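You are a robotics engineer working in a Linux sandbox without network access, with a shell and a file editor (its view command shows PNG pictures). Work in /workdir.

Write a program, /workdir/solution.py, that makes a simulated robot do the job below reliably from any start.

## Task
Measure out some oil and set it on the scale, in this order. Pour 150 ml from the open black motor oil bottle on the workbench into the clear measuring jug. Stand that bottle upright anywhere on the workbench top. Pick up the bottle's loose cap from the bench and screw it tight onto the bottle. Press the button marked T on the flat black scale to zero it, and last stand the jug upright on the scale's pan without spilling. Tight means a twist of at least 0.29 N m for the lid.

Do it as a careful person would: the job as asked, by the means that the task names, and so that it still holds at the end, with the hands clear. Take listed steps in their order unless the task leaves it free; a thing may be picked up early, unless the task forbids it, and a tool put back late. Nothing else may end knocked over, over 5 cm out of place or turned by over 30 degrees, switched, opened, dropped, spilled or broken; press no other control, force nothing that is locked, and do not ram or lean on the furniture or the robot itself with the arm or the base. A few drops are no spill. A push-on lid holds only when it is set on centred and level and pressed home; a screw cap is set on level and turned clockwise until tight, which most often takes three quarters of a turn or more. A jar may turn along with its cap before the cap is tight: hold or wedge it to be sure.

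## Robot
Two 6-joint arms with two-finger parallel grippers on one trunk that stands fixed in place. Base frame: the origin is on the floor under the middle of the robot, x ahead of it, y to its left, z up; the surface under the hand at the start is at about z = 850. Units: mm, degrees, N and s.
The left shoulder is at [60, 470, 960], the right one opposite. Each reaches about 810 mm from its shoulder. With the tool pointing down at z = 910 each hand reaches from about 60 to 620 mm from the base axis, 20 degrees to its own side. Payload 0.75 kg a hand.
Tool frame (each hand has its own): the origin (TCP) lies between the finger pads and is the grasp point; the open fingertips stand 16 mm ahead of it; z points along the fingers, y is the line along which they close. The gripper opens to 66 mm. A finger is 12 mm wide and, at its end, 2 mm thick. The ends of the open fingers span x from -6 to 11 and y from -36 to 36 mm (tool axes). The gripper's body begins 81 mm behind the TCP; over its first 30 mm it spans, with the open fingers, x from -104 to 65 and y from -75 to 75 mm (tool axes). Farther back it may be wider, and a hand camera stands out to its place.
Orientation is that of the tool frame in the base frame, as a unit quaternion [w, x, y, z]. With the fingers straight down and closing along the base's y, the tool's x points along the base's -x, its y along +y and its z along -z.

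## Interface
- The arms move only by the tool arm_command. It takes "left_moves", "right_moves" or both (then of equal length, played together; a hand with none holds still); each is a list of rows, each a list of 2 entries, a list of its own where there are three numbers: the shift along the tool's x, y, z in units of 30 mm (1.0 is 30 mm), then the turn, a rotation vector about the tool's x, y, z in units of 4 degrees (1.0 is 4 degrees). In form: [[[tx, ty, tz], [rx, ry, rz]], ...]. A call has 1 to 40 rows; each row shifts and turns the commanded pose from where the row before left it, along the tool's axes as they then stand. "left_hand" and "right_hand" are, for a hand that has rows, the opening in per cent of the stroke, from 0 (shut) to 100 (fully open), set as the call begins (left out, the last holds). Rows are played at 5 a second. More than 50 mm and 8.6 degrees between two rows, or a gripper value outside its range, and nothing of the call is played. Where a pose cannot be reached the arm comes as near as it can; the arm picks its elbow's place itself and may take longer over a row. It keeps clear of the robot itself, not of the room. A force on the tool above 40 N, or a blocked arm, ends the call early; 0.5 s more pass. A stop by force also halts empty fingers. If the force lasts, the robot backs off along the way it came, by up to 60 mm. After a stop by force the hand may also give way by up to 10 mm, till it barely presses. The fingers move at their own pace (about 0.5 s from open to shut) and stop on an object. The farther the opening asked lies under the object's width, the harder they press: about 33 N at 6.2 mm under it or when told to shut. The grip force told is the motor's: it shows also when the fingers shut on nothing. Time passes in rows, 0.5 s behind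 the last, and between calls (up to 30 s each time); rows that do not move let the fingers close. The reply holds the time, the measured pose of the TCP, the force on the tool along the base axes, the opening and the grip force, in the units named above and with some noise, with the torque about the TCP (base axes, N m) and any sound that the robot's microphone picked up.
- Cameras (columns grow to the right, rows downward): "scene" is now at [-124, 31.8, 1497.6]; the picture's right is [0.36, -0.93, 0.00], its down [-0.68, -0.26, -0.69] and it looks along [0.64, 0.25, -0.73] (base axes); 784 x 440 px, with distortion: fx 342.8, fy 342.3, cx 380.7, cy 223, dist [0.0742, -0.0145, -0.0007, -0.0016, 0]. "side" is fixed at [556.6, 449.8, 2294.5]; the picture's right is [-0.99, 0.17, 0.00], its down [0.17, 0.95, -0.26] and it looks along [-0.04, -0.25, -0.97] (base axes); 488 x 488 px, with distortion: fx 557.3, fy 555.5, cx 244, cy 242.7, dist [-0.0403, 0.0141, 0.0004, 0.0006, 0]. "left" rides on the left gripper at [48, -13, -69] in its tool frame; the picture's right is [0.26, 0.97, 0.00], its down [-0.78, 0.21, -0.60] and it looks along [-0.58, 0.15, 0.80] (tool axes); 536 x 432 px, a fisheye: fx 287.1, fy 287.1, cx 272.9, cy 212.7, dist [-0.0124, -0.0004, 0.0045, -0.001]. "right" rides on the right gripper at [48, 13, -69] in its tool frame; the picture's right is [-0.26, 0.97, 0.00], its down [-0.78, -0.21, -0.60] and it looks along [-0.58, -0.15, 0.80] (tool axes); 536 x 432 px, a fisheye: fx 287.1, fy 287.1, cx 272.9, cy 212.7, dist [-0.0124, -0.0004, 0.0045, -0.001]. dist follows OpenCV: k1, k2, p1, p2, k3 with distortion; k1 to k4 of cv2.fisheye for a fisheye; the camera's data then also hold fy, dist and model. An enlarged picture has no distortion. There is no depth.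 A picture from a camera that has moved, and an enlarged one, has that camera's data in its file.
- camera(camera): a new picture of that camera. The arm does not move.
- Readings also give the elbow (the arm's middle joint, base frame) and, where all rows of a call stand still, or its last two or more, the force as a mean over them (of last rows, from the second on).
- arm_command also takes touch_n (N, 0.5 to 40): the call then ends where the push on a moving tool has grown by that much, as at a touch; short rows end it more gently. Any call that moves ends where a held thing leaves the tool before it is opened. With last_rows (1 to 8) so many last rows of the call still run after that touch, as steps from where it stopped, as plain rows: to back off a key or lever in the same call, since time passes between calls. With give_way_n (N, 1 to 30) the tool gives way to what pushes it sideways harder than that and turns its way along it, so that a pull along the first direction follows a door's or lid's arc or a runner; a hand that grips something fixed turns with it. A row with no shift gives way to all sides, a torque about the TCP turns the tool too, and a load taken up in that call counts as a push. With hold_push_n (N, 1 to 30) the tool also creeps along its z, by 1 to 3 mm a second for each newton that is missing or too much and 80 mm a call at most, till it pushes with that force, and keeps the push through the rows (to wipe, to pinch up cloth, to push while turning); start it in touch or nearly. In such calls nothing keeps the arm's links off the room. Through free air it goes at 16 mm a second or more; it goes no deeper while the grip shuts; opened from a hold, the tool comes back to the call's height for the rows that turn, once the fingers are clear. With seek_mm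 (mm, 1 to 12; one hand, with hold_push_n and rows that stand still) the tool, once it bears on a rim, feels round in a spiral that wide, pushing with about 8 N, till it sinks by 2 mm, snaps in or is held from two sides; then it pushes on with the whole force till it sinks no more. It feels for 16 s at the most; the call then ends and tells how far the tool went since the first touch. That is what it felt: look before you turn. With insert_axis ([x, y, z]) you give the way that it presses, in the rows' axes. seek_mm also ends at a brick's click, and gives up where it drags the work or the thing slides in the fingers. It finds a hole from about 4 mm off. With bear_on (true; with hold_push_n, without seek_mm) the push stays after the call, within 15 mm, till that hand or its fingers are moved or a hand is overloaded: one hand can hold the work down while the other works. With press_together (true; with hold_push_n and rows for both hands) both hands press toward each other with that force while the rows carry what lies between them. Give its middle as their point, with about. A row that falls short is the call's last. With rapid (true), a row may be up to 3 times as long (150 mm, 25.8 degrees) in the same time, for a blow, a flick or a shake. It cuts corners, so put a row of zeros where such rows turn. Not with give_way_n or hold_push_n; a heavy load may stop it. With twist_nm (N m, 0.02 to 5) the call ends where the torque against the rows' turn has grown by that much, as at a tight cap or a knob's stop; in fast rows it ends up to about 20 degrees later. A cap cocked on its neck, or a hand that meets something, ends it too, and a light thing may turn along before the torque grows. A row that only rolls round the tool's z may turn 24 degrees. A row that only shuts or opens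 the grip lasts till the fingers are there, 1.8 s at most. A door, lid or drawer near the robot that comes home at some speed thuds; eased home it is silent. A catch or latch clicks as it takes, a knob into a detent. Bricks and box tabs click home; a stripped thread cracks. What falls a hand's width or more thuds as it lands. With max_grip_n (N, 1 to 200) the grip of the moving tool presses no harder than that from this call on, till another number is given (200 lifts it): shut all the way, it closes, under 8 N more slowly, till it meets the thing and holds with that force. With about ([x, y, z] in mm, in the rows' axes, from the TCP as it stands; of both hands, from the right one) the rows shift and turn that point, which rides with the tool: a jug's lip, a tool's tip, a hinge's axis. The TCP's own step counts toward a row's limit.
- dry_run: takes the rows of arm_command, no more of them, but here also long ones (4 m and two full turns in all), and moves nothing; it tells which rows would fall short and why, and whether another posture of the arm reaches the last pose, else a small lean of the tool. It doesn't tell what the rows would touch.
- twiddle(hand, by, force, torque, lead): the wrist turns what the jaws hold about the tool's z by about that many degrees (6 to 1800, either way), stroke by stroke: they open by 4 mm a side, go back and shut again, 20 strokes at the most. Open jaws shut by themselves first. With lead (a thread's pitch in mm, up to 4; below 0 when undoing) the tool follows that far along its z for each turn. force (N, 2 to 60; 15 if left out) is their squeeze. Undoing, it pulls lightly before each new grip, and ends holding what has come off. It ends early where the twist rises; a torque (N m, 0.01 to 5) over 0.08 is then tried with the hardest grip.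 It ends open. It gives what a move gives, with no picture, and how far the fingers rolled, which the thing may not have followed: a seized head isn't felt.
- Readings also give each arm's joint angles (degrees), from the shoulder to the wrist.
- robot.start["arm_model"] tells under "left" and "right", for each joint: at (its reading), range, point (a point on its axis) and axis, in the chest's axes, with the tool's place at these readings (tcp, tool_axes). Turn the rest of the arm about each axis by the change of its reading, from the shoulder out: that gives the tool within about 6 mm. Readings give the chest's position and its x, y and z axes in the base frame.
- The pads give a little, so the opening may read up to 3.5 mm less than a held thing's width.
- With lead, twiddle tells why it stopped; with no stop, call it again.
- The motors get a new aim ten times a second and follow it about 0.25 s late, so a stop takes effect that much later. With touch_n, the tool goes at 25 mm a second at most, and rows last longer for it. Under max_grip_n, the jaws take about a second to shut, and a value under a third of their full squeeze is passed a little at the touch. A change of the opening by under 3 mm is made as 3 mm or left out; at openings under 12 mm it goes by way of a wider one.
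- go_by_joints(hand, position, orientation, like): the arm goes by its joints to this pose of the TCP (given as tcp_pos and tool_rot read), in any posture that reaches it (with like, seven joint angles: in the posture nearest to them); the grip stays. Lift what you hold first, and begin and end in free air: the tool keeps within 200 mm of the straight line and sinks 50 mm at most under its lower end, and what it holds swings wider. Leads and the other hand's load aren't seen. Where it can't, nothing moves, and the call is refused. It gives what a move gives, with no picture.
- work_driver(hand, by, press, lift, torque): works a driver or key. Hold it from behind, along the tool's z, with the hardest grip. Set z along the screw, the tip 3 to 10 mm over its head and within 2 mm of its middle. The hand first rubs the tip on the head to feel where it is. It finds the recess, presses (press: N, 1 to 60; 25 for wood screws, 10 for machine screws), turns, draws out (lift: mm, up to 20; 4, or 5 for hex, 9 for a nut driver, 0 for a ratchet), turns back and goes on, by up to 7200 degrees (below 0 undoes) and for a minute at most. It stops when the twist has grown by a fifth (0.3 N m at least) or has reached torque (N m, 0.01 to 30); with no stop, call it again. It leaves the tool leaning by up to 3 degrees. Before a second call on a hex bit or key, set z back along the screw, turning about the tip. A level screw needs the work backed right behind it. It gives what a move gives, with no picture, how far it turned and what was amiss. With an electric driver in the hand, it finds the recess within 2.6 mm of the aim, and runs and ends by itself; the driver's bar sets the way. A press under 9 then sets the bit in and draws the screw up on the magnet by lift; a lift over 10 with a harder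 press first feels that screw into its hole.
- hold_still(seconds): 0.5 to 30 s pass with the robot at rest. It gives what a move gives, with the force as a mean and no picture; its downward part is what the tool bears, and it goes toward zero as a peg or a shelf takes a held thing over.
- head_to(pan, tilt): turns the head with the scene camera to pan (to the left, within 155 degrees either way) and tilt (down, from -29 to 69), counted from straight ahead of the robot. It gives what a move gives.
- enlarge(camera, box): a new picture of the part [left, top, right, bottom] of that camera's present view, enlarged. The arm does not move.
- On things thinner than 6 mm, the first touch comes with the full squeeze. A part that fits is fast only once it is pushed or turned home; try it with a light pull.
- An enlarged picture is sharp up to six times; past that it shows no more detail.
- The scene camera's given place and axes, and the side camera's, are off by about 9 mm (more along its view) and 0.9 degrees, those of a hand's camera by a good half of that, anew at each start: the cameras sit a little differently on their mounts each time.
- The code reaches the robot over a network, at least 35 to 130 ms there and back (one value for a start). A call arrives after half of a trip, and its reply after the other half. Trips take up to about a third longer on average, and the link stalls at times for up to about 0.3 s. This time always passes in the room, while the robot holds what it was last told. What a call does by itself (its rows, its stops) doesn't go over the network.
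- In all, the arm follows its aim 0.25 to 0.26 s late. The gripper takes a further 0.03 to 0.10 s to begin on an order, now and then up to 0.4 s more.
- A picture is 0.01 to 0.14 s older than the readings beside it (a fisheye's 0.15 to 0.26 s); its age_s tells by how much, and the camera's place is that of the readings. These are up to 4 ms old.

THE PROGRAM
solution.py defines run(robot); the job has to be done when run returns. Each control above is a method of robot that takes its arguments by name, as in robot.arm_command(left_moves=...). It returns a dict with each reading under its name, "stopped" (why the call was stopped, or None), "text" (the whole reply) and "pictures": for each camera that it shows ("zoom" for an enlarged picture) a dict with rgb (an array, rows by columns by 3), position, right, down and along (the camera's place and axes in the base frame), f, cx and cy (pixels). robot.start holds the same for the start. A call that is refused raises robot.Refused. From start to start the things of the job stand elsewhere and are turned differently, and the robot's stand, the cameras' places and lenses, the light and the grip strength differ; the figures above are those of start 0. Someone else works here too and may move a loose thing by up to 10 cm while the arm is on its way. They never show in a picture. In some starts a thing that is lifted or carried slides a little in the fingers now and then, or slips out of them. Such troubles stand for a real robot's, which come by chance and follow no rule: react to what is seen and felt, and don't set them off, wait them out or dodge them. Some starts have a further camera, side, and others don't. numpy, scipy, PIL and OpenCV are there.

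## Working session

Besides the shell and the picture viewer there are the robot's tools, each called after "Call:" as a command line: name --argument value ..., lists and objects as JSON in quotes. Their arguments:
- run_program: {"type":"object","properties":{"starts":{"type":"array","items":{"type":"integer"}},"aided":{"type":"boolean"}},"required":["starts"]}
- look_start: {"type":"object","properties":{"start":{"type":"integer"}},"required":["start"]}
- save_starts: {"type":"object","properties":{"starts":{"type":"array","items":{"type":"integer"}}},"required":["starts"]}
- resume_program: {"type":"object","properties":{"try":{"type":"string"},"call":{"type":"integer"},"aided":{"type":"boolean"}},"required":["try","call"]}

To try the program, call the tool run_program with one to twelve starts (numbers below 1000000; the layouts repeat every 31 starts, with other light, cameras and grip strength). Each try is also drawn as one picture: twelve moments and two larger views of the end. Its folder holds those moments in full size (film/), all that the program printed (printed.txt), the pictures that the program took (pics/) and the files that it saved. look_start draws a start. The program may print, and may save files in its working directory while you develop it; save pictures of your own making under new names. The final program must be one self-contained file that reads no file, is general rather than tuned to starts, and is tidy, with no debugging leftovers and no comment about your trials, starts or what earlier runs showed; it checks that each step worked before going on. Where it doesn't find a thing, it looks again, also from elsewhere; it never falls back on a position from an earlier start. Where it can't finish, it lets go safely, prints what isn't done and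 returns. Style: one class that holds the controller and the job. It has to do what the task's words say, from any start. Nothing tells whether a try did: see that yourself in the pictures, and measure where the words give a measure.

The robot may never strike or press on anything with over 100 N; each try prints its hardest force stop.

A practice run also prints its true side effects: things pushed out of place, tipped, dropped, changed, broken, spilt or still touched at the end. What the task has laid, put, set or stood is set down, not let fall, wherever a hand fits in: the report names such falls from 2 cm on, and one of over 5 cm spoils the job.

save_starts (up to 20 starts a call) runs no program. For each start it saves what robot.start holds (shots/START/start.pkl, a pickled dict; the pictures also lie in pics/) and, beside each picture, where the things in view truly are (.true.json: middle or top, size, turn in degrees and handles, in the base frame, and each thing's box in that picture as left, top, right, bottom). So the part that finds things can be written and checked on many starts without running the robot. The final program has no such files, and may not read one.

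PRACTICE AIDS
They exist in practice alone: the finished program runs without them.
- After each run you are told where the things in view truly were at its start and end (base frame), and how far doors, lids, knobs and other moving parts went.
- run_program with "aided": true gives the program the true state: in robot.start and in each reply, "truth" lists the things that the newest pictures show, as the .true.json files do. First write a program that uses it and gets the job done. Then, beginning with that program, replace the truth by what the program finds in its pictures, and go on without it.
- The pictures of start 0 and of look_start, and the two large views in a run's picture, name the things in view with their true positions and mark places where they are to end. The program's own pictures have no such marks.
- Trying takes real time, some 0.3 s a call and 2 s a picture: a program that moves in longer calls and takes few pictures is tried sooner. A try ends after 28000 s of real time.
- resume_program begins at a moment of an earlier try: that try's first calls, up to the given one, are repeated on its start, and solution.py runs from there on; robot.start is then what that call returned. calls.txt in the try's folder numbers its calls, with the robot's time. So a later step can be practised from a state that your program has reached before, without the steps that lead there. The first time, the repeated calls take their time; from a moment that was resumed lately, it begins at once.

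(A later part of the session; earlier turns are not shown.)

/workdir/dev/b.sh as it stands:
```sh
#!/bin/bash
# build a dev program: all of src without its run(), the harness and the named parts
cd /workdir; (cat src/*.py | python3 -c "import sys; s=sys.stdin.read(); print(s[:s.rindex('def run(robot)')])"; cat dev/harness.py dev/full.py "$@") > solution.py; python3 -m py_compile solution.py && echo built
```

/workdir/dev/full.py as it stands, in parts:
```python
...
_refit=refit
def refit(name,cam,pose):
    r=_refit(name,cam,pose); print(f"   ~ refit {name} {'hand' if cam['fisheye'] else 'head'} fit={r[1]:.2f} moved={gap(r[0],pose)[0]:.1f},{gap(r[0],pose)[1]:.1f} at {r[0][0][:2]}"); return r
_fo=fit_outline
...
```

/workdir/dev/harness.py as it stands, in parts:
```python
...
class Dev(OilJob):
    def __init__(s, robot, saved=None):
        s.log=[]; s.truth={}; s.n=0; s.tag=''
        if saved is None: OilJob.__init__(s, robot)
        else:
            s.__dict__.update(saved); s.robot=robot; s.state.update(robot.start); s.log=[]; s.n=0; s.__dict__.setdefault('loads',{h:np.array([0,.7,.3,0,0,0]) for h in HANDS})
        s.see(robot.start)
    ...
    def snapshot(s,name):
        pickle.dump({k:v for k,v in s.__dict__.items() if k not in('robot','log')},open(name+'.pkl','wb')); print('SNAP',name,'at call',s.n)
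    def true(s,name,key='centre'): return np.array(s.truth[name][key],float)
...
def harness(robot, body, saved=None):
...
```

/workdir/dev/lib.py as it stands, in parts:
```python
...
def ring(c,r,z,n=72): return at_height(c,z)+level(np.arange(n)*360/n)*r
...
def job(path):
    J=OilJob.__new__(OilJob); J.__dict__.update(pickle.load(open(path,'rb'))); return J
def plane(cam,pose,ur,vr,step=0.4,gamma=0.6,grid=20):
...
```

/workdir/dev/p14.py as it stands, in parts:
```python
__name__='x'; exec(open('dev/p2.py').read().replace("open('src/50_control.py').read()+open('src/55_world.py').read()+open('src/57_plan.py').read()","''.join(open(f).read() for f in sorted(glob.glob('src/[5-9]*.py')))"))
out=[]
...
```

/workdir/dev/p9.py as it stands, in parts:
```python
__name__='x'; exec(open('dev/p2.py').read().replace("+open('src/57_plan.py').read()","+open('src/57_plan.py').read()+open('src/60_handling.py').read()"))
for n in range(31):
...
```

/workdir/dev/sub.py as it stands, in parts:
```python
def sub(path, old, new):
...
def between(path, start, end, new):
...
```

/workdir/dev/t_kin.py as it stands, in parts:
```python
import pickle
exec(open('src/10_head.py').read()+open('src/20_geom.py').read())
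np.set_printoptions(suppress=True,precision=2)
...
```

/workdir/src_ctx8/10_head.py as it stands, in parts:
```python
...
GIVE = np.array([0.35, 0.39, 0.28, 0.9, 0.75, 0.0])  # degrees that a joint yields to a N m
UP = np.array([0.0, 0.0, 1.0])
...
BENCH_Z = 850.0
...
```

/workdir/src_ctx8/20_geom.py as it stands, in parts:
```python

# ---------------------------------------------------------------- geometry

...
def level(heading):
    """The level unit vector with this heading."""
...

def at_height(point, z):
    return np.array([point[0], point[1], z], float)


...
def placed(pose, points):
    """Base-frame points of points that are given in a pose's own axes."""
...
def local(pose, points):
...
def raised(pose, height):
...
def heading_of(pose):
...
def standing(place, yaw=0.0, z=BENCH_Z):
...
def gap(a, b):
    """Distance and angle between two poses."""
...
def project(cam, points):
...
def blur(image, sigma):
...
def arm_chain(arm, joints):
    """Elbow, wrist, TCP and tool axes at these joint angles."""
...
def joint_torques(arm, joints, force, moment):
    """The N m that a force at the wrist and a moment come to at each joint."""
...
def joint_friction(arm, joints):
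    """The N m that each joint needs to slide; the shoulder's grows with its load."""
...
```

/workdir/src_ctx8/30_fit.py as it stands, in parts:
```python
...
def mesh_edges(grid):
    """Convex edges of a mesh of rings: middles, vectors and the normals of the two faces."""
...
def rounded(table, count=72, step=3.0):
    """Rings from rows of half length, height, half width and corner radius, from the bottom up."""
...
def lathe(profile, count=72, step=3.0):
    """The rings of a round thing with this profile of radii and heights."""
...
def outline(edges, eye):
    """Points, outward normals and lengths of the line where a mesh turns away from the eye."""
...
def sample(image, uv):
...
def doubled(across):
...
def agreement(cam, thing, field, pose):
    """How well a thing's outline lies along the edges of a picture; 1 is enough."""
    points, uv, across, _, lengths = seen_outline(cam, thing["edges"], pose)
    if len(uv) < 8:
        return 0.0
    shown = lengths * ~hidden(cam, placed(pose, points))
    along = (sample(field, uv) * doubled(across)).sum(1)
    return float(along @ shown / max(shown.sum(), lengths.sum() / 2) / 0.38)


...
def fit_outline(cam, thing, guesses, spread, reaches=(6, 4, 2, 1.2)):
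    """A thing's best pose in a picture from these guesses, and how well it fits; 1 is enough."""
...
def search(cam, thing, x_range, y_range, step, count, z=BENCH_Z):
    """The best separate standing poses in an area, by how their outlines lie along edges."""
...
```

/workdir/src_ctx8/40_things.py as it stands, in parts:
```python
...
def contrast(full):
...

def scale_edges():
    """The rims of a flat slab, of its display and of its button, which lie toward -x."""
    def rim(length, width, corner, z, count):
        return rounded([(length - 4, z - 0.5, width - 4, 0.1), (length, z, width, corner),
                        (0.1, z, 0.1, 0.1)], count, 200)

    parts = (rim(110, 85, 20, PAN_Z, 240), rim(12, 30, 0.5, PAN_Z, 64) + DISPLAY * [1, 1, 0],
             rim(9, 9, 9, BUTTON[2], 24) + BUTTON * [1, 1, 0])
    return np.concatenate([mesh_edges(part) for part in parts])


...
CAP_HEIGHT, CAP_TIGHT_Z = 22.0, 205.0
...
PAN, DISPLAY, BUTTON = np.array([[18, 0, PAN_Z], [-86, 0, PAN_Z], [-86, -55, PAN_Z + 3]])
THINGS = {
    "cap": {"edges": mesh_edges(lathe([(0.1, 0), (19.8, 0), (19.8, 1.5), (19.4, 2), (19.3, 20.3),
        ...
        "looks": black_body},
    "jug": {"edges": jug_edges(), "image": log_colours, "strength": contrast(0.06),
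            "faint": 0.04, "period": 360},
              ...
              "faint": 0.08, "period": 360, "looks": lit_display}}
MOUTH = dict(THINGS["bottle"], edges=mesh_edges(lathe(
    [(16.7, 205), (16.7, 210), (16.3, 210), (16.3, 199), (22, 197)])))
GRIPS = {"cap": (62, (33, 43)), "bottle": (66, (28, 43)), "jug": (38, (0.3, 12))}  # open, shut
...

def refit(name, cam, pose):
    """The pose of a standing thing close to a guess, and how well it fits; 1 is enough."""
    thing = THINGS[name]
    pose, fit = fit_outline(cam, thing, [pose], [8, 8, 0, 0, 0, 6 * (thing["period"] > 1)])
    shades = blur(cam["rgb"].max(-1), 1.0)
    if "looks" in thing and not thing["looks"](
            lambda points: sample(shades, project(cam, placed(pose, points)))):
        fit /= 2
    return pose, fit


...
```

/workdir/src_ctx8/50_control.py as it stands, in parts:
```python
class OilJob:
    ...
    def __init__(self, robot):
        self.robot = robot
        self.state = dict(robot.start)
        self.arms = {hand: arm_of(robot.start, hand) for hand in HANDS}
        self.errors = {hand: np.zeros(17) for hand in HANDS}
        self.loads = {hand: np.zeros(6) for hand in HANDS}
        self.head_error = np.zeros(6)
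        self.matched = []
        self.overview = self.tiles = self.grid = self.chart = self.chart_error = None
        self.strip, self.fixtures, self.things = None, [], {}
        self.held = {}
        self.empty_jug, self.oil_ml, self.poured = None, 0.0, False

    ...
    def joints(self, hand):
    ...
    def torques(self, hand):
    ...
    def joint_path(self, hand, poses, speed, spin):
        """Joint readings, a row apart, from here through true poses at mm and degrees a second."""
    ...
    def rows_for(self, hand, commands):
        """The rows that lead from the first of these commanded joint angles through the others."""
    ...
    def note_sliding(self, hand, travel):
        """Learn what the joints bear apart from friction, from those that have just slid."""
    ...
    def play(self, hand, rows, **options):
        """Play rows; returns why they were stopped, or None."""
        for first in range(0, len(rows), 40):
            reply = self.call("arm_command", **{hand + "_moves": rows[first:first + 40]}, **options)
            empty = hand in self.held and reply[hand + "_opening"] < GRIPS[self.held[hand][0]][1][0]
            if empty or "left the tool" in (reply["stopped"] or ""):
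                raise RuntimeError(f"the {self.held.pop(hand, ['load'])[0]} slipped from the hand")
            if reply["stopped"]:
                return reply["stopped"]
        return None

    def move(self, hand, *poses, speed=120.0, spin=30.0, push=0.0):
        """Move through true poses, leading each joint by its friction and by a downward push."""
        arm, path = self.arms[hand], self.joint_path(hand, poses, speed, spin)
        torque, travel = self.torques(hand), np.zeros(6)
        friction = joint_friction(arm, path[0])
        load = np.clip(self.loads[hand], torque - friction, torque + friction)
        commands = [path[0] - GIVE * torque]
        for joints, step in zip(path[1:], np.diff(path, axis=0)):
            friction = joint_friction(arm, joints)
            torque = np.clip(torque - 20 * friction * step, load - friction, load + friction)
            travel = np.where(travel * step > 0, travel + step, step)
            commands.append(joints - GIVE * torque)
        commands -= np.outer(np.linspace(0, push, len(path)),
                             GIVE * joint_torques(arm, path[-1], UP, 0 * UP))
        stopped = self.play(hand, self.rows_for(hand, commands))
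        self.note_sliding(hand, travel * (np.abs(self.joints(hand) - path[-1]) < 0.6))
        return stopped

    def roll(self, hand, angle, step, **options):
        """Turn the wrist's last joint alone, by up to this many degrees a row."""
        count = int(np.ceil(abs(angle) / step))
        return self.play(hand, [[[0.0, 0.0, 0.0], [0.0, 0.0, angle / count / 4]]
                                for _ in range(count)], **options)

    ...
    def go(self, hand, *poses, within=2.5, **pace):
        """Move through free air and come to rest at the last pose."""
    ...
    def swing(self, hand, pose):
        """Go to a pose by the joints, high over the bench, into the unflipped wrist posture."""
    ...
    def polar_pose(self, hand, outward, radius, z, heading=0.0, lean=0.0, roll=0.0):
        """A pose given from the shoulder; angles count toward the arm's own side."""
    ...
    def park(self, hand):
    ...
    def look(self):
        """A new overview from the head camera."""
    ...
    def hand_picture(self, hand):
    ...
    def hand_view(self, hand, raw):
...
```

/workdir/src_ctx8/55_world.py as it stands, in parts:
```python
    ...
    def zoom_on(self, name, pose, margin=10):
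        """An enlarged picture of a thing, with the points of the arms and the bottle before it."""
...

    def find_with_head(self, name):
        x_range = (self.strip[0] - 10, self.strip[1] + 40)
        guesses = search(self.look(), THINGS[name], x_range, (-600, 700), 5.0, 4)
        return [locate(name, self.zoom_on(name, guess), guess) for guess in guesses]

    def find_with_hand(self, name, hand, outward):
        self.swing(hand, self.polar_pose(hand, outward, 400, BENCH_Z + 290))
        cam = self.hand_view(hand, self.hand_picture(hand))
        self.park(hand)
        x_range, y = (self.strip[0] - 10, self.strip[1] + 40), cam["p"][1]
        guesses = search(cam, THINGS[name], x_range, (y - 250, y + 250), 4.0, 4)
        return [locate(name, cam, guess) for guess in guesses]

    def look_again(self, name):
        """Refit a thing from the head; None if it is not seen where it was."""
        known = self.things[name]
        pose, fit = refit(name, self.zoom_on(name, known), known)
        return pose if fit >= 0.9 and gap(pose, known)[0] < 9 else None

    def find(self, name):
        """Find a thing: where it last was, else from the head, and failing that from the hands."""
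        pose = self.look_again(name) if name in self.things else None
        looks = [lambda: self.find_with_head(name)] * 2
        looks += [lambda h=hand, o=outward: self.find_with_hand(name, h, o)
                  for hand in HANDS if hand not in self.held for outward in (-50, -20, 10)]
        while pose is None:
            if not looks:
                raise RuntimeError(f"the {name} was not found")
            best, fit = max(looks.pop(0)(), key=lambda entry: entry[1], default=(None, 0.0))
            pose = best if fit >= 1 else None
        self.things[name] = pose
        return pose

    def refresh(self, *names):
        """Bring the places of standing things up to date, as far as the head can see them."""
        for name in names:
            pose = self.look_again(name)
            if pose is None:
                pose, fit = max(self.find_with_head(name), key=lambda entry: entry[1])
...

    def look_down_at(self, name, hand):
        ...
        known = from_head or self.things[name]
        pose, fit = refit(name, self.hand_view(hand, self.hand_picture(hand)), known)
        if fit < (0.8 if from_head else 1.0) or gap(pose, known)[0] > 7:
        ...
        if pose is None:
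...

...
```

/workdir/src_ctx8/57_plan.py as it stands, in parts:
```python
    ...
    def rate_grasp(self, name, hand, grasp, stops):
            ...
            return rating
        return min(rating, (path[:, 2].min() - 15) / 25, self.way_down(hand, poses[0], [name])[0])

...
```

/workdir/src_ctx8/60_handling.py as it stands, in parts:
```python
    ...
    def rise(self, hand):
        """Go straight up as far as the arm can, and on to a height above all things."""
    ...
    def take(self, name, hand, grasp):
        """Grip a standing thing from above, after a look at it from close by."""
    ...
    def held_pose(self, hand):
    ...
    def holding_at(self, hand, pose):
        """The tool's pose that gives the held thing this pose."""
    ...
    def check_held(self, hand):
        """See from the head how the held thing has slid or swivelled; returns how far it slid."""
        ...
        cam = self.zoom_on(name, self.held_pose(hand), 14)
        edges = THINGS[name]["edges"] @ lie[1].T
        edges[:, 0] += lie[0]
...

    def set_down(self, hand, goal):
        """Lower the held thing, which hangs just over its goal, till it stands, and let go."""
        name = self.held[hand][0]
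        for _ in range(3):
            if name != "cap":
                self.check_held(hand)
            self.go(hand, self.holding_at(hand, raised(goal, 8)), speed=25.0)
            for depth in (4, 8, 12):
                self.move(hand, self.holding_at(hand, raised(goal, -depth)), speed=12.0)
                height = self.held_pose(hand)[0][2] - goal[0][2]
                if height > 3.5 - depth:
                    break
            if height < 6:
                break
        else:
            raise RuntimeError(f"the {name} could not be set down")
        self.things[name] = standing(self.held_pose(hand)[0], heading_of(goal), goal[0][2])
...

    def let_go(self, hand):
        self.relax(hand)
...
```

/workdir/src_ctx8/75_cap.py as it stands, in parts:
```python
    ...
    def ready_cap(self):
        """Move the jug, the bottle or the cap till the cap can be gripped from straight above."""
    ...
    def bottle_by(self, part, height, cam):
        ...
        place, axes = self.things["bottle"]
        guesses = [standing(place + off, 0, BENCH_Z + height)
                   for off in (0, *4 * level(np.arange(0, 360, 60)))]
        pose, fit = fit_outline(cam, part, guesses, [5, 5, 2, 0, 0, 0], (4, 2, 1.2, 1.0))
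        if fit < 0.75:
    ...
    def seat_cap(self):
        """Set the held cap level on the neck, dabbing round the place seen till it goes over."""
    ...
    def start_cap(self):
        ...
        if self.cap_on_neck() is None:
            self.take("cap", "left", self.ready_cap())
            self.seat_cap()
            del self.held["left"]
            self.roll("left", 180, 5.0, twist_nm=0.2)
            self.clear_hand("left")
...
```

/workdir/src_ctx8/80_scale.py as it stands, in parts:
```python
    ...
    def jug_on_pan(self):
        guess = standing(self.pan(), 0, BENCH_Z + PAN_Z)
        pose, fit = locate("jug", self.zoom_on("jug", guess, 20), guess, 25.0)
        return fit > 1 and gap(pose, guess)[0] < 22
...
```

Call:
run_program --starts '[177,171,157]' --aided true

```text
start 177: the program ran to its end; ended at 5 s after 3 calls; force stops 0; side effects: none; picture: runs/036_start177/film.png
truly, at the start (base frame, mm): motor oil bottle middle [485.0, 337.0, 961.0], turned -137.0 degrees; measuring jug middle [333.0, 105.0, 922.0], turned 0.0 degrees; parts scale tare button middle [314.0, -145.0, 869.0], slid to -0.0 (shut 0.0, open 2.0); parts scale pan top [418.0, -90.0, 868.0], turned -90.0 degrees; lid middle [350.0, 270.0, 861.0], turned -90.0 degrees; plastic tag middle [581.0, -319.0, 851.0], turned -90.0 degrees; terminal clamp bolt middle [631.0, -438.0, 861.0], turned to -0.0 degrees (shut 0.0, open 720.0); battery terminal clamp middle [632.0, -458.0, 859.0], turned -98.0 degrees; red box flap middle [627.0, -440.0, 851.0], turned -90.0 degrees
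truly, at the end (base frame, mm): motor oil bottle middle [485.0, 337.0, 961.0], turned -137.0 degrees; measuring jug middle [333.0, 105.0, 922.0], turned 0.0 degrees; workbench top top [780.0, -220.0, 850.0], turned -90.0 degrees; parts scale tare button middle [314.0, -145.0, 869.0], slid to -0.0 (shut 0.0, open 2.0); parts scale pan top [418.0, -90.0, 868.0], turned -90.0 degrees; pressure plate middle [686.0, -261.0, 894.0], turned -90.0 degrees; round cream release button middle [674.0, -436.0, 900.0], slid to -0.0 (shut 0.0, open 4.0); dusty battery pack middle [725.0, -426.0, 884.0], turned -85.0 degrees; clutch disc middle [869.0, -162.0, 952.0], turned -92.0 degrees; plastic tag middle [581.0, -319.0, 851.0], turned -90.0 degrees; cardboard sheet middle [725.0, -137.0, 855.0], turned -90.0 degrees; terminal clamp bolt middle [631.0, -438.0, 861.0], turned to -0.0 degrees (shut 0.0, open 720.0); cover bolt middle [603.0, -134.0, 884.0], turned -90.0 degrees; black wire offcut middle [755.0, -478.0, 880.0]; battery terminal clamp middle [632.0, -458.0, 859.0], turned -98.0 degrees; red box flap middle [627.0, -440.0, 851.0], turned -90.0 degrees
truly, parts that move: parts scale tare button slides from 0 (shut) to 2 (open) mm: -0 at the start, -0 to -0 on the way, -0 at the end; terminal clamp bolt turns from 0 (shut) to 720 (open) degrees: -0 at the start, -0 to -0 on the way, -0 at the end; round cream release button slides from 0 (shut) to 4 (open) mm: -0 at the start, -0 to -0 on the way, -0 at the end
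EXCEPTION

start 171: the program ran to its end; ended at 5 s after 3 calls; force stops 0; side effects: none; picture: runs/036_start171/film.png
truly, at the start (base frame, mm): motor oil bottle middle [410.0, 492.0, 961.0], turned -141.0 degrees; measuring jug middle [322.0, 157.0, 922.0], turned 155.0 degrees; parts scale tare button middle [264.0, -95.0, 869.0], slid to -0.0 (shut 0.0, open 2.0); parts scale pan top [368.0, -40.0, 868.0], turned -90.0 degrees; lid middle [300.0, 320.0, 861.0], turned -90.0 degrees; spare purple pack release button middle [553.0, -652.0, 892.0], slid to -0.0 (shut 0.0, open 3.0); battery terminal clamp middle [582.0, -408.0, 859.0], turned -98.0 degrees; terminal clamp bolt middle [581.0, -388.0, 861.0], turned to -0.0 degrees (shut 0.0, open 720.0); red box flap middle [577.0, -390.0, 851.0], turned -90.0 degrees; round cream release button middle [624.0, -386.0, 900.0], slid to -0.0 (shut 0.0, open 4.0); plastic tag middle [531.0, -269.0, 851.0], turned -90.0 degrees
truly, at the end (base frame, mm): motor oil bottle middle [410.0, 492.0, 961.0], turned -141.0 degrees; measuring jug middle [322.0, 157.0, 922.0], turned 155.0 degrees; workbench top top [730.0, -170.0, 850.0], turned -90.0 degrees; parts scale tare button middle [264.0, -95.0, 869.0], slid to -0.0 (shut 0.0, open 2.0); parts scale pan top [368.0, -40.0, 868.0], turned -90.0 degrees; dusty battery pack middle [675.0, -376.0, 884.0], turned -85.0 degrees; round cream release button middle [624.0, -386.0, 900.0], slid to -0.0 (shut 0.0, open 4.0); pressure plate middle [636.0, -211.0, 894.0], turned -90.0 degrees; black wire offcut middle [705.0, -428.0, 880.0]; clutch disc middle [819.0, -112.0, 952.0], turned -92.0 degrees; eleven millimetre socket middle [755.0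, -449.0, 865.0], turned -90.0 degrees; terminal clamp bolt middle [581.0, -388.0, 861.0], turned to -0.0 degrees (shut 0.0, open 720.0); battery terminal clamp middle [582.0, -408.0, 859.0], turned -98.0 degrees; nine millimetre socket middle [738.0, -472.0, 863.0], turned -90.0 degrees; red box flap middle [577.0, -390.0, 851.0], turned -90.0 degrees; seven millimetre socket middle [787.0, -466.0, 862.0], turned -90.0 degrees
truly, parts that move: parts scale tare button slides from 0 (shut) to 2 (open) mm: -0 at the start, -0 to -0 on the way, -0 at the end; spare purple pack release button slides from 0 (shut) to 3 (open) mm: -0 at the start, -0 to -0 on the way, -0 at the end; terminal clamp bolt turns from 0 (shut) to 720 (open) degrees: -0 at the start, -0 to -0 on the way, -0 at the end; round cream release button slides from 0 (shut) to 4 (open) mm: -0 at the start, -0 to -0 on the way, -0 at the end
EXCEPTION

start 157: the program ran to its end; ended at 5 s after 3 calls; force stops 0; side effects: none; picture: runs/036_start157/film.png
truly, at the start (base frame, mm): motor oil bottle middle [444.0, 449.0, 961.0], turned -121.0 degrees; measuring jug middle [386.0, 110.0, 922.0], turned 81.0 degrees; parts scale tare button middle [314.0, -145.0, 869.0], slid to -0.0 (shut 0.0, open 2.0); parts scale pan top [418.0, -90.0, 868.0], turned -90.0 degrees; lid middle [350.0, 270.0, 861.0], turned -90.0 degrees; plastic tag middle [581.0, -319.0, 851.0], turned -90.0 degrees; terminal clamp bolt middle [631.0, -438.0, 861.0], turned to -0.0 degrees (shut 0.0, open 720.0); battery terminal clamp middle [632.0, -458.0, 859.0], turned -98.0 degrees; red box flap middle [627.0, -440.0, 851.0], turned -90.0 degrees
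truly, at the end (base frame, mm): motor oil bottle middle [444.0, 449.0, 961.0], turned -121.0 degrees; measuring jug middle [386.0, 110.0, 922.0], turned 81.0 degrees; workbench top top [780.0, -220.0, 850.0], turned -90.0 degrees; parts scale tare button middle [314.0, -145.0, 869.0], slid to -0.0 (shut 0.0, open 2.0); parts scale pan top [418.0, -90.0, 868.0], turned -90.0 degrees; pressure plate middle [686.0, -261.0, 894.0], turned -90.0 degrees; round cream release button middle [674.0, -436.0, 900.0], slid to -0.0 (shut 0.0, open 4.0); clutch disc middle [869.0, -162.0, 952.0], turned -92.0 degrees; dusty battery pack middle [725.0, -426.0, 884.0], turned -85.0 degrees; plastic tag middle [581.0, -319.0, 851.0], turned -90.0 degrees; cardboard sheet middle [725.0, -137.0, 855.0], turned -90.0 degrees; cover bolt middle [603.0, -134.0, 884.0], turned -90.0 degrees; terminal clamp bolt middle [631.0, -438.0, 861.0], turned to -0.0 degrees (shut 0.0, open 720.0); black wire offcut middle [755.0, -478.0, 880.0]; battery terminal clamp middle [632.0, -458.0, 859.0], turned -98.0 degrees; red box flap middle [627.0, -440.0, 851.0], turned -90.0 degrees
truly, parts that move: parts scale tare button slides from 0 (shut) to 2 (open) mm: -0 at the start, -0 to -0 on the way, -0 at the end; terminal clamp bolt turns from 0 (shut) to 720 (open) degrees: -0 at the start, -0 to -0 on the way, -0 at the end; round cream release button slides from 0 (shut) to 4 (open) mm: -0 at the start, -0 to -0 on the way, -0 at the end
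EXCEPTION
```

```bash
cd /workdir && cat runs/036_start177/out.txt | cut -c1-200
```

```text
#1 t=2.0 go_by_joints r n=0  p=[ 597.8 -327.1 1079.6] q=[14.9 13.3 77.9 -0.1 48.4  0.1] F=[-16.7, -5.6, -5.6] M=[0.0, 0.42, 0.03] o=66.0 g=0.1
#2 t=3.9 arm_command r n=7  p=[ 699.  -298.4 1085.4] q=[15.  41.1 31.9  0.  65.4  0. ] F=[-29.6, -8.5, -12.5] M=[0.15, -0.27, 0.06] o=66.0 g=0.1
#3 t=5.1 arm_command r n=3  p=[ 714.7 -294.  1062.9] q=[15.  46.1 27.   0.  65.   0. ] F=[-29.3, -8.3, -9.6] M=[-0.03, 0.14, 0.01] o=66.0 g=0.1
Traceback (most recent call last):
  File "solution.py", line 2048, in harness
    try: body(d)
         ~~~~^^^
  File "solution.py", line 2091, in body
    s=d.move(h,tgt,speed=speed); res.append((speed,round(d.joints(h)[2]),round(float(np.linalg.norm(d.state[h+'_contact_force']))),bool(s)))
  File "solution.py", line 906, in move
    arm, path = self.arms[hand], self.joint_path(hand, poses, speed, spin)
                                 ~~~~~~~~~~~~~~~^^^^^^^^^^^^^^^^^^^^^^^^^^
  File "solution.py", line 872, in joint_path
    path.append(self.aim(hand, blend(here, pose, i / count), path[-1]))
                ~~~~~~~~^^^^^^^^^^^^^^^^^^^^^^^^^^^^^^^^^^^^^^^^^^^^^^
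  File "solution.py", line 861, in aim
    raise RuntimeError(f"a pose is out of the {hand} arm's reach")
RuntimeError: a pose is out of the right arm's reach
```

```bash
cd /workdir && cat > dev/e22.py <<'E'
def body(d):
    h='right'
    res=[]
    def P(*q): return arm_chain(d.arms[h],np.array([45,q[0],q[1],0,q[2],0.]))[2:]
    d.swing(h,P(22,54,63))
    for speed in (80.,40.,20.,10.):
        for tgt in (P(40,46,52),P(44,30,66),P(40,49,48),P(30,62,50),P(22,54,63)):
            s=d.move(h,tgt,speed=speed); res.append((speed,round(d.joints(h)[2]),round(float(np.linalg.norm(d.state[h+'_contact_force']))),bool(s)))
    print('RES',res)
def run(robot): harness(robot, body)
E
dev/b.sh dev/e22.py
```

```text
built
```

Call:
run_program --starts '[177]' --aided true

```text
start 177: the program ran to its end; ended at 90 s after 23 calls; force stops 1, the hardest at 40 N; side effects: none; picture: runs/037_start177/film.png
truly, at the start (base frame, mm): motor oil bottle middle [485.0, 337.0, 961.0], turned -137.0 degrees; measuring jug middle [333.0, 105.0, 922.0], turned 0.0 degrees; parts scale tare button middle [314.0, -145.0, 869.0], slid to -0.0 (shut 0.0, open 2.0); parts scale pan top [418.0, -90.0, 868.0], turned -90.0 degrees; lid middle [350.0, 270.0, 861.0], turned -90.0 degrees; plastic tag middle [581.0, -319.0, 851.0], turned -90.0 degrees; terminal clamp bolt middle [631.0, -438.0, 861.0], turned to -0.0 degrees (shut 0.0, open 720.0); battery terminal clamp middle [632.0, -458.0, 859.0], turned -98.0 degrees; red box flap middle [627.0, -440.0, 851.0], turned -90.0 degrees
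truly, at the end (base frame, mm): motor oil bottle middle [485.0, 337.0, 961.0], turned -137.0 degrees; measuring jug middle [333.0, 105.0, 922.0], turned 0.0 degrees; parts scale tare button middle [314.0, -145.0, 869.0], slid to -0.0 (shut 0.0, open 2.0); parts scale pan top [418.0, -90.0, 868.0], turned -90.0 degrees; cover bolt middle [570.0, -14.0, 884.0], turned -90.0 degrees; parts scale middle [400.0, -90.0, 859.0], turned -90.0 degrees; cover bolt middle [603.0, -134.0, 884.0], turned -90.0 degrees; plastic tag middle [580.0, -85.0, 851.0], turned -90.0 degrees; cover bolt middle [659.0, 75.0, 884.0], turned -90.0 degrees; flywheel middle [691.0, -46.0, 875.0], turned -90.0 degrees; small washer middle [574.0, 110.0, 853.0], turned -90.0 degrees; lid middle [350.0, 270.0, 861.0], turned -90.0 degrees; black card end middle [615.0, 118.0, 853.0], turned to 0.0 degrees (shut 0.0, open 150.0); purple battery pack release button middle [673.0, 166.0, 895.0], slid to -0.0 (shut 0.0, open 3.0); pressure plate middle [686.0, -261.0, 894.0], turned -90.0 degrees; cardboard sheet middle [725.0, -137.0, 855.0], turned -90.0 degrees
truly, parts that move: parts scale tare button slides from 0 (shut) to 2 (open) mm: -0 at the start, -0 to -0 on the way, -0 at the end; terminal clamp bolt turns from 0 (shut) to 720 (open) degrees: -0 at the start, -0 to -0 on the way, -0 at the end; black card end turns from 0 (shut) to 150 (open) degrees: 0 at the start, 0 to 0 on the way, 0 at the end; purple battery pack release button slides from 0 (shut) to 3 (open) mm: -0 at the start, -0 to -0 on the way, -0 at the end
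```

```bash
cd /workdir && cat runs/037_start177/out.txt | sed -e "s/arm_command //; s/go_by_joints/gbj/; s/  */ /g" | cut -c1-160
```

```text
#1 t=1.6 gbj r n=0 p=[ 477.4 -55.8 1127.3] q=[44.8 22.4 54.6 0. 63.8 -0.1] F=[-15.1, -15.8, -9.9] M=[-0.35, 0.25, -0.03] o=66.0 g=0.1
#2 t=4.0 r n=9 p=[ 535.9 7.2 1021.8] q=[45.1 40.9 44.9 0. 52.4 -0.2] F=[-21.1, -20.7, -7.1] M=[-0.22, 0.1, -0.02] o=66.0 g=0.1
#3 t=5.2 r n=3 p=[ 530.9 2.7 1061.9] q=[45.1 43.1 32.2 0.1 64.6 -0.3] F=[-21.8, -22.6, -10.8] M=[0.15, -0.23, -0.04] o=66.0 g=0.0
#4 t=6.6 r n=4 p=[ 537.8 7.1 1013.1] q=[45. 40.3 48. -0.3 48.8 0.3] F=[23.9, 25.8, 4.7] M=[-0.31, 0.19, -0.04] o=66.0 g=0.2
#5 t=8.0 r n=4 p=[ 500.9 -28.5 1022. ] q=[45. 29.8 62.4 0.1 49.6 0.1] F=[18.2, 18.1, 2.6] M=[0.18, -0.31, -0.01] o=66.0 g=0.2
#6 t=10.1 r n=8 p=[ 477.3 -54.1 1137.2] q=[44.9 21.9 54.1 0.1 63.1 -0.1] F=[-0.6, 0.8, -9.6] M=[0.21, -0.3, -0.04] o=66.0 g=0.1
#7 t=14.3 r n=18 p=[ 536.2 2.8 1023.6] q=[44.9 40.2 45.6 -0.2 52.6 -0.1] F=[-19.6, -20.9, -6.3] M=[-0.23, 0.32, 0.01] o=66.0 g=0.1
#8 t=16.3 r n=6 p=[ 531.4 2.1 1064. ] q=[45. 43.2 31.7 0.1 64.9 -0.1] F=[-22.9, -24.8, -11.8] M=[0.29, -0.2, 0.05] o=66.0 g=0.1
#9 t=18.3 r n=7 p=[ 538.1 10.1 1015.5] q=[45.1 40.9 46.5 0.2 49.5 -0.1] F=[23.5, 24.2, 6.0] M=[-0.35, 0.26, -0.02] o=66.0 g=0.0
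#10 t=20.2 r n=7 p=[ 500.5 -30.6 1019.9] q=[45. 29.5 63.2 -0.4 49.3 0.2] F=[17.9, 18.1, 1.8] M=[0.14, -0.14, -0.06] o=66.0 g=0.1
#11 t=24.1 r n=16 p=[ 477. -53.2 1136.8] q=[45. 22.1 53.9 0. 63.3 0. ] F=[-0.1, -0.5, -9.9] M=[0.36, -0.2, 0.01] o=66.0 g=0.0
#12 t=31.7 r n=35 p=[ 535. 4.4 1024.8] q=[44.9 40.2 45.3 0.1 52.8 0. ] F=[-20.6, -20.6, -6.8] M=[-0.39, 0.33, -0.03] o=66.0 g=0.1
#13 t=34.3 r n=10 p=[ 533.7 2.4 1063.9] q=[44.9 43.7 30.7 -0.1 65.1 -0.1] F=[-22.6, -23.9, -12.1] M=[0.3, -0.24, 0.01] o=66.0 g=0.1
#14 t=37.6 r n=14 p=[ 537.4 7.4 1013.4] q=[45.1 39.8 49.1 -0.3 47.7 0.1] F=[25.1, 25.2, 4.4] M=[-0.32, 0.28, 0.02] o=66.0 g=0.1
#15 t=40.9 r n=13 p=[ 500.7 -27. 1024.7] q=[45.1 30.1 61.3 0.4 50.6 -0.2] F=[18.4, 19.4, 2.5] M=[0.2, -0.29, -0.01] o=66.0 g=0.0
#16 t=47.5 r n=30 p=[ 477.3 -54.4 1137.8] q=[44.7 21.8 54.4 0.6 62.9 -0.7] F=[0.3, -0.1, -9.8] M=[0.38, -0.23, 0.03] o=66.0 g=0.0
#17 t=56.2 r n=40 p=[ 511. -21.6 1078.2] q=[44.7 30.9 51.5 0.5 55.6 -0.7] F=[-7.5, -7.4, -0.3] M=[-0.41, 0.27, 0.02] o=66.0 g=0.1
#18 t=63.0 r n=31 p=[ 537.7 5.1 1025.7] q=[44.7 40.5 44.8 0.5 52.3 -0.7] F=[-22.1, -22.1, -7.1] M=[-0.05, 0.02, 0.01] o=66.0 g=0.1
#19 t=67.6 r n=20 p=[ 533.3 2.7 1064.3] q=[45. 44.6 28.8 -0.2 66.6 0.2] F=[-22.5, -24.8, -11.9] M=[0.3, -0.21, 0.04] o=66.0 g=0.0
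#20 t=69.9 r n=27 p=[ 535.4 5.8 1051.2] q=[45.1 43. 34.9 -0.4 61.1 0.2] F=[-7.8, -6.9, -5.9] M=[0.22, -0.38, -0.01] o=66.0 g=0.0
#20 TEXT ['stopped in row 9 (right hand): the force on the tool passed its limit at 40 N (the readings are from after the stop); the commanded pose is now the m
#21 t=76.3 r n=29 p=[ 502.6 -26.3 1021.6] q=[45.2 30.5 61.4 -0.3 50. 0.3] F=[19.9, 21.2, 4.3] M=[-0.26, 0.42, -0.03] o=66.0 g=0.2
#22 t=85.0 r n=40 p=[ 484.9 -44.2 1098.2] q=[45. 24.1 57.7 0.1 58.6 0. ] F=[1.5, 2.7, -8.6] M=[0.23, -0.33, -0.07] o=66.0 g=0.1
#23 t=89.8 r n=21 p=[ 477.4 -52.6 1138.4] q=[45. 22.8 52.3 0. 64.7 0. ] F=[1.9, 1.5, -7.3] M=[0.25, -0.23, 0.01] o=66.0 g=0.0
RES [(80.0, 45, 30, False), (80.0, 32, 33, False), (80.0, 48, 35, False), (80.0, 62, 26, False), (80.0, 54, 10, False), (40.0, 46, 29, False), (40.0, 32, 36, Fa
```

```bash
cd /workdir && cat > dev/c50.py <<'E'
exec(open('/workdir/dev/sub.py').read())
# outline that is out of view counts against a fit
sub('30_fit.py','''    along = (sample(field, uv) * doubled(across)).sum(1)
    return float(along @ shown / max(shown.sum(), lengths.sum() / 2) / 0.38)
''','''    whole = outline(thing["edges"], local(pose, cam["p"]))[2].sum()
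    along = (sample(field, uv) * doubled(across)).sum(1)
    return float(along @ shown / max(shown.sum(), whole / 2) / 0.38)
''')
sub('20_geom.py','''def at_height(point, z):''','''def ring(radius):
    """Six level offsets all round."""
    return list(radius * level(np.arange(0, 360, 60)))


def at_height(point, z):''')
# capped bottle
sub('40_things.py','''def scale_edges():''','''def bottle_edges(neck):
    """A flat bottle that is long in x, up to a round top with this profile."""
    body = [(0.1, 0, 0.1, 0.1), (53, 0, 24, 15), (56.5, 2, 27, 17), (58.1, 6, 28.5, 18.5),
            (58.1, 135, 28.5, 18.5), (57.7, 148, 27.8, 18.5), (54.3, 158, 26.8, 19.5),
            (43, 170, 23.7, 19.3), (30.3, 182, 22, 18), (19, 192, 18.8, 17)]
    return mesh_edges(rounded(body + [(r, z, r, r) for r, z in neck], 96))


def scale_edges():''')
between('40_things.py','THINGS = {','    "jug": {"edges"','''CAP_PROFILE = np.array([(0.1, 0), (19.8, 0), (19.8, 1.5), (19.4, 2), (19.3, 20.3),
                        (18, CAP_HEIGHT), (0.1, CAP_HEIGHT)])
THINGS = {
    "cap": {"edges": mesh_edges(lathe(CAP_PROFILE, 48)), "image": redness,
            "strength": lambda rise: -rise[..., 0] / 0.12, "faint": 0.15, "period": 1},
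    "bottle": {"edges": bottle_edges([(16.5, 198), (16.6, 210), (16.2, 210), (16.2, 207)]),
               "image": log_colours, "strength": contrast(0.12), "faint": 0.08, "period": 180,
               "looks": black_body},
''')
sub('40_things.py','''MOUTH = dict(''','''CAPPED = dict(THINGS["bottle"], edges=bottle_edges(
    [(16.5, 198), *(CAP_PROFILE[3:] + [0, CAP_TIGHT_Z])]))
MOUTH = dict(''')
between('40_things.py','def refit(','# -------------','''def refit(thing, cam, pose, offsets=()):
    """The pose of a standing thing close to a guess, and how well it fits; 1 is enough."""
    guesses = [(pose[0] + offset, pose[1]) for offset in (0, *offsets)]
    pose, fit = fit_outline(cam, thing, guesses, [8, 8, 0, 0, 0, 6 * (thing["period"] > 1)])
    shades = blur(cam["rgb"].max(-1), 1.0)
    if "looks" in thing and not thing["looks"](
            lambda points: sample(shades, project(cam, placed(pose, points)))):
        fit *= 0.7
    return pose, fit


def locate(thing, cam, guess, span=15.0):
    """Like refit, for a guess that is farther off and may be turned any way."""
    x, y, z = guess[0]
    found = search(cam, thing, (x - span, x + span), (y - span, y + span), 1.5, 1, z)
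    return refit(thing, cam, found[0]) if found else (guess, 0.0)


''')
sub('50_control.py','self.strip, self.fixtures, self.things = None, [], {}','self.strip, self.fixtures, self.things, self.models = None, [], {}, dict(THINGS)')
between('55_world.py','    def find_with_head','    def refresh','''    def find_with_head(self, name):
        x_range = (self.strip[0] - 10, self.strip[1] + 40)
        guesses = search(self.look(), self.models[name], x_range, (-600, 700), 5.0, 4)
        return [locate(self.models[name], self.zoom_on(name, guess), guess) for guess in guesses]

    def find_with_hand(self, name, hand, outward):
        self.swing(hand, self.polar_pose(hand, outward, 400, BENCH_Z + 290))
        cam = self.hand_view(hand, self.hand_picture(hand))
        self.park(hand)
        x_range, y = (self.strip[0] - 10, self.strip[1] + 40), cam["p"][1]
        guesses = search(cam, self.models[name], x_range, (y - 250, y + 250), 4.0, 4)
        return [locate(self.models[name], cam, guess) for guess in guesses]

    def look_again(self, name, offsets=()):
        """Refit a thing from the head; None if it is not seen where it was, or at these offsets."""
        known = self.things[name]
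        pose, fit = refit(self.models[name], self.zoom_on(name, known), known, offsets)
        return pose if fit >= 0.9 and (offsets or gap(pose, known)[0] < 9) else None

    def find(self, name):
        """Find a thing: where it last was, else from the head, and failing that from the hands."""
        pose = self.look_again(name, ring(7) + ring(14)) if name in self.things else None
        looks = [lambda: self.find_with_head(name)] * 2
        looks += [lambda h=hand, o=outward: self.find_with_hand(name, h, o)
                  for hand in HANDS if hand not in self.held for outward in (-50, -20, 10)]
        while pose is None:
            if not looks:
                raise RuntimeError(f"the {name} was not found")
            best, fit = max(looks.pop(0)(), key=lambda entry: entry[1], default=(None, 0.0))
            pose = best if fit >= 1 else None
        self.things[name] = pose
        return pose

''')
sub('55_world.py','''        pose, fit = refit(name, self.hand_view(hand, self.hand_picture(hand)), known)''','''        pose, fit = refit(self.models[name], self.hand_view(hand, self.hand_picture(hand)), known)''')
sub('60_handling.py','''        edges = THINGS[name]["edges"] @ lie[1].T''','''        edges = self.models[name]["edges"] @ lie[1].T''')
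sub('80_scale.py','locate("jug", self','locate(THINGS["jug"], self')
sub('75_cap.py','''        guesses = [standing(place + off, 0, BENCH_Z + height)
                   for off in (0, *4 * level(np.arange(0, 360, 60)))]
''','''        guesses = [standing(place + offset, 0, BENCH_Z + height) for offset in [0] + ring(4)]
''')
sub('75_cap.py','''            self.take("cap", "left", self.ready_cap())
            self.seat_cap()
            del self.held["left"]
''','''            self.models["bottle"] = THINGS["bottle"]
            self.take("cap", "left", self.ready_cap())
            self.seat_cap()
            del self.held["left"]
            self.models["bottle"] = CAPPED
''')
# slips, stops by friction, setting down
between('50_control.py','            empty = hand in self.held','            if reply["stopped"]:\n                return','''            if hand in self.held and ("left the tool" in (reply["stopped"] or "") or
                                      reply[hand + "_opening"] < GRIPS[self.held[hand][0]][1][0]):
                raise RuntimeError(f"the {self.held.pop(hand)[0]} slipped from the hand")
''')
between('50_control.py','    def move(self','    def roll(','''    def lead(self, hand, path, push):
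        """Play a joint path, leading each joint by its friction and by a downward push."""
        arm, torque, travel = self.arms[hand], self.torques(hand), np.zeros(6)
        friction = joint_friction(arm, path[0])
        load = np.clip(self.loads[hand], torque - friction, torque + friction)
        commands = [path[0] - GIVE * torque]
        for joints, step in zip(path[1:], np.diff(path, axis=0)):
            friction = joint_friction(arm, joints)
            torque = np.clip(torque - 20 * friction * step, load - friction, load + friction)
            travel = np.where(travel * step > 0, travel + step, step)
            commands.append(joints - GIVE * torque)
        commands -= np.outer(np.linspace(0, push, len(path)),
                             GIVE * joint_torques(arm, path[-1], UP, 0 * UP))
        stopped = self.play(hand, self.rows_for(hand, commands))
        self.note_sliding(hand, travel * (np.abs(self.joints(hand) - path[-1]) < 0.6))
        return stopped

    def move(self, hand, *poses, speed=120.0, spin=30.0, push=0.0):
        """Move through true poses; returns why that was stopped, or None.

        In an arm that is nearly straight, friction alone can read as too much force. So there the
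        move goes on after a stop, as long as it makes headway.
        """
        path, stalls = self.joint_path(hand, poses, speed, spin), 0
        while (stopped := self.lead(hand, path, push)) and self.joints(hand)[2] < 56:
            passed = int(np.abs(path[:-1] - self.joints(hand)).max(1).argmin())
            stalls = 0 if passed else stalls + 1
            if stalls > 2:
                break
            path = np.vstack([self.joints(hand), path[passed + 1:]])
        return stopped

''')
sub('57_plan.py','(path[:, 2].min() - 15) / 25, self.way_down','(path[:, 2].min() - 8) / 36, self.way_down')
between('60_handling.py','    def set_down(','    def let_go','''    def set_down(self, hand, goal):
        """Lower the held thing, which hangs over its goal, till the arm stays back, and let go."""
        name = self.held[hand][0]
        if name != "cap":
            self.check_held(hand)
        for aim in (8, 8, -4, -8, -12, -16, -20):
            self.move(hand, self.holding_at(hand, raised(goal, aim)), speed=25 if aim > 0 else 12)
            height = self.held_pose(hand)[0][2] - goal[0][2]
            if height > aim + (10 if aim > 0 else 3.5):
                break
        if height > 40:
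            raise RuntimeError(f"the {name} could not be set down")
        self.things[name] = standing(self.held_pose(hand)[0], heading_of(goal), goal[0][2])
        self.let_go(hand)

''')
E
python3 dev/c50.py && sed -i 's/^def refit(name,cam,pose):/def refit(thing,cam,pose,*a):/; s/    r=_refit(name,cam,pose); print(f"   ~ refit {name}/    r=_refit(thing,cam,pose,*a); name=next((n for n in THINGS if THINGS[n] is thing),"capped"); print(f"   ~ refit {name}/' dev/full.py && sed -i "s/s.__dict__.setdefault('loads'/s.__dict__.setdefault('models',dict(THINGS)); s.__dict__.setdefault('loads'/; s/if k not in('robot','log')},open(name/if k not in('robot','log','models')},open(name/" dev/harness.py && sed -i "s/J.__dict__.update(pickle.load(open(path,'rb'))); return J/J.__dict__.update(pickle.load(open(path,'rb'))); J.models=dict(THINGS); return J/" dev/lib.py && dev/b.sh dev/e19.py && grep -n "refit\|locate(" src/*.py
grep -n -E "refit|find|Mishap|STEP|check_held|cap_on|part" runs/035_start170/out.txt | sed -n '/tighten_cap/,$p' | head -70 | cut -c1-170
```

```text
built
src/40_things.py:97:def refit(thing, cam, pose, offsets=()):
src/40_things.py:108:def locate(thing, cam, guess, span=15.0):
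src/40_things.py:109:    """Like refit, for a guess that is farther off and may be turned any way."""
src/40_things.py:112:    return refit(thing, cam, found[0]) if found else (guess, 0.0)
src/55_world.py:51:        return [locate(self.models[name], self.zoom_on(name, guess), guess) for guess in guesses]
src/55_world.py:59:        return [locate(self.models[name], cam, guess) for guess in guesses]
src/55_world.py:64:        pose, fit = refit(self.models[name], self.zoom_on(name, known), known, offsets)
src/55_world.py:92:        """Make sure of a thing that a hand is over, and refit it from that hand if it can."""
src/55_world.py:95:        pose, fit = refit(self.models[name], self.hand_view(hand, self.hand_picture(hand)), known)
src/80_scale.py:31:        pose, fit = locate(THINGS["jug"], self.zoom_on("jug", guess, 20), guess, 25.0)
196:=== STEP tighten_cap t 251.7 real 975
197:   ~ refit bottle head fit=1.85 moved=0.1,0.1 at [462.5 352.1]
198:   > find bottle [462.5 352.1 850. ] -27.5
199:   ~ part [1, 1, 8] n=3 [ 462.5  352.1 1068.4] 0.03
200:   > cap_on_neck None
201:   ~ refit cap head fit=1.80 moved=0.1,0.0 at [351.2 265.9]
202:   > find cap [351.2 265.9 850. ] 0.0
203:   ~ refit bottle head fit=1.87 moved=0.1,0.1 at [462.4 352.1]
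204:   > find bottle [462.4 352.1 850. ] -27.4
205:   ~ refit jug head fit=1.51 moved=0.1,0.0 at [379.2 150.1]
206:   > find jug [379.2 150.1 850. ] -23.3
207:   ~ refit scale head fit=1.69 moved=0.1,0.0 at [401.5 -92.2]
208:   > find scale [401.5 -92.2 850. ] -0.0
212:   ~ refit jug head fit=1.45 moved=0.1,0.0 at [379.1 150.1]
213:   ~ refit jug hand fit=1.23 moved=2.6,1.9 at [381.7 149.5]
224:   ~ part [4, 1.5, 4] n=6 [ 386.1  204.6 1001.6] 1.44
225:   ~ part [4, 1.5, 4] n=42 [ 386.1  204.6 1001.6] 1.44
226:   > check_held jug at [382.3 150.1 878.1] tilt 0.7 tcp-in-thing [-13.9  55.8 122.3] slid 4 o=3.1
228:   ~ part [4, 1.5, 4] n=6 [455.8 134.8 991.3] 1.48
229:   > check_held jug at [446.9  79.  868.5] tilt 1.1 tcp-in-thing [-10.1  57.7 131.3] slid 10 o=2.5
232:   ~ part [4, 1.5, 4] n=6 [461.9 134.4 985.8] 1.61
233:   > check_held jug at [450.3  76.2 854.9] tilt 1.2 tcp-in-thing [ -8.2  58.8 133.7] slid 3 o=2.5
244:   ~ refit jug head fit=1.54 moved=2.2,0.1 at [451.   76.2]
245:   > find jug [451.   76.2 850. ] -23.3
250:   ~ refit cap head fit=1.82 moved=0.2,0.0 at [351.1 265.9]
251:   ~ refit cap hand fit=1.42 moved=0.9,0.0 at [350.9 266.8]
263:   ~ part [3, 3, 3] n=3 [ 442.5  366.  1102.3] 1.07
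264:   ~ part [5, 5, 2] n=7 [463.2 351.9 850.6] 1.77
280:   ~ refit bottle head fit=1.53 moved=7.2,5.5 at [470.4 351.4]
281:   > find bottle [470.4 351.4 850. ] -32.9
282:   ~ part [1, 1, 8] n=3 [ 470.5  351.1 1054.8] 1.50
283:   > cap_on_neck 204.77110235494342
285:   ~ refit bottle head fit=1.47 moved=0.1,0.5 at [470.5 351.4]
286:   > find bottle [470.5 351.4 850. ] -33.4
287:   ~ refit jug head fit=1.54 moved=0.3,0.1 at [450.8  76.5]
288:   > find jug [450.8  76.5 850. ] -23.3
289:   ~ refit scale head fit=1.70 moved=0.0,0.0 at [401.5 -92.2]
290:   > find scale [401.5 -92.2 850. ] -0.0
294:   ~ refit bottle head fit=1.50 moved=0.1,0.1 at [470.6 351.4]
295:   ~ refit bottle hand fit=1.19 moved=0.2,0.9 at [470.5 351.4]
304:   ~ part [4, 1.5, 4] n=6 [ 470.2  352.1 1091.8] 1.73
305:   > check_held bottle at [471.4 352.2 874.9] tilt 0.5 tcp-in-thing [ -0.6   1.5 217.9] slid 1 o=37.8
307:   ~ part [4, 1.5, 4] n=6 [ 345.8  174.4 1087.4] 1.83
308:   > check_held bottle at [355.7 174.2 869.7] tilt 2.2 tcp-in-thing [ -1.9   1.9 228.9] slid 11 o=37.8
318:   ~ refit bottle head fit=1.16 moved=3.8,0.9 at [353.  171.2]
319:   > find bottle [353.  171.2 850. ] 51.7
325:   ~ part [5, 5, 2] n=7 [ 345.6  175.9 1056.7] 0.80
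341:   ~ part [5, 5, 2] n=7 [ 356.6  169.4 1054.8] 0.04
342:Mishap: the bottle is no longer where it was.
353:   ~ refit bottle head fit=1.13 moved=3.0,0.3 at [355.8 170.1]
354:   > find bottle [355.8 170.1 850. ] 51.4
355:   ~ part [1, 1, 8] n=3 [ 355.6  170.8 1060.3] 0.35
356:   > cap_on_neck None
357:   ~ refit cap head fit=0.48 moved=0.9,0.0 at [372.8 591.4]
358:   ~ refit cap head fit=0.56 moved=0.6,0.0 at [406.  671.7]
359:   ~ refit cap head fit=0.00 moved=0.0,0.0 at [581. 246.]
360:   ~ refit cap head fit=0.31 moved=0.3,0.0 at [ 320.9 -161.2]
361:   ~ refit cap head fit=0.47 moved=1.0,0.0 at [372.9 591.4]
362:   ~ refit cap head fit=0.57 moved=0.6,0.0 at [406.  671.6]
363:   ~ refit cap head fit=0.00 moved=0.0,0.0 at [581. 246.]
364:   ~ refit cap head fit=0.31 moved=0.3,0.0 at [ 320.9 -161.2]
367:   ~ refit cap hand fit=0.41 moved=0.4,0.0 at [444.3 154.1]
368:   ~ refit cap hand fit=0.39 moved=0.2,0.0 at [415.7  91.8]
369:   ~ refit cap hand fit=0.30 moved=2.3,0.0 at [486.6 165.5]
370:   ~ refit cap hand fit=0.20 moved=5.2,0.0 at [514.5 111.1]
373:   ~ refit cap hand fit=0.75 moved=0.5,0.0 at [372.8 591.8]
374:   ~ refit cap hand fit=0.25 moved=0.6,0.0 at [369.9  92.7]
375:   ~ refit cap hand fit=0.41 moved=0.7,0.0 at [520.3 145.3]
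376:   ~ refit cap hand fit=0.24 moved=1.2,0.0 at [456.5 191.2]
379:   ~ refit cap hand fit=0.68 moved=0.6,0.0 at [371.  589.4]
```

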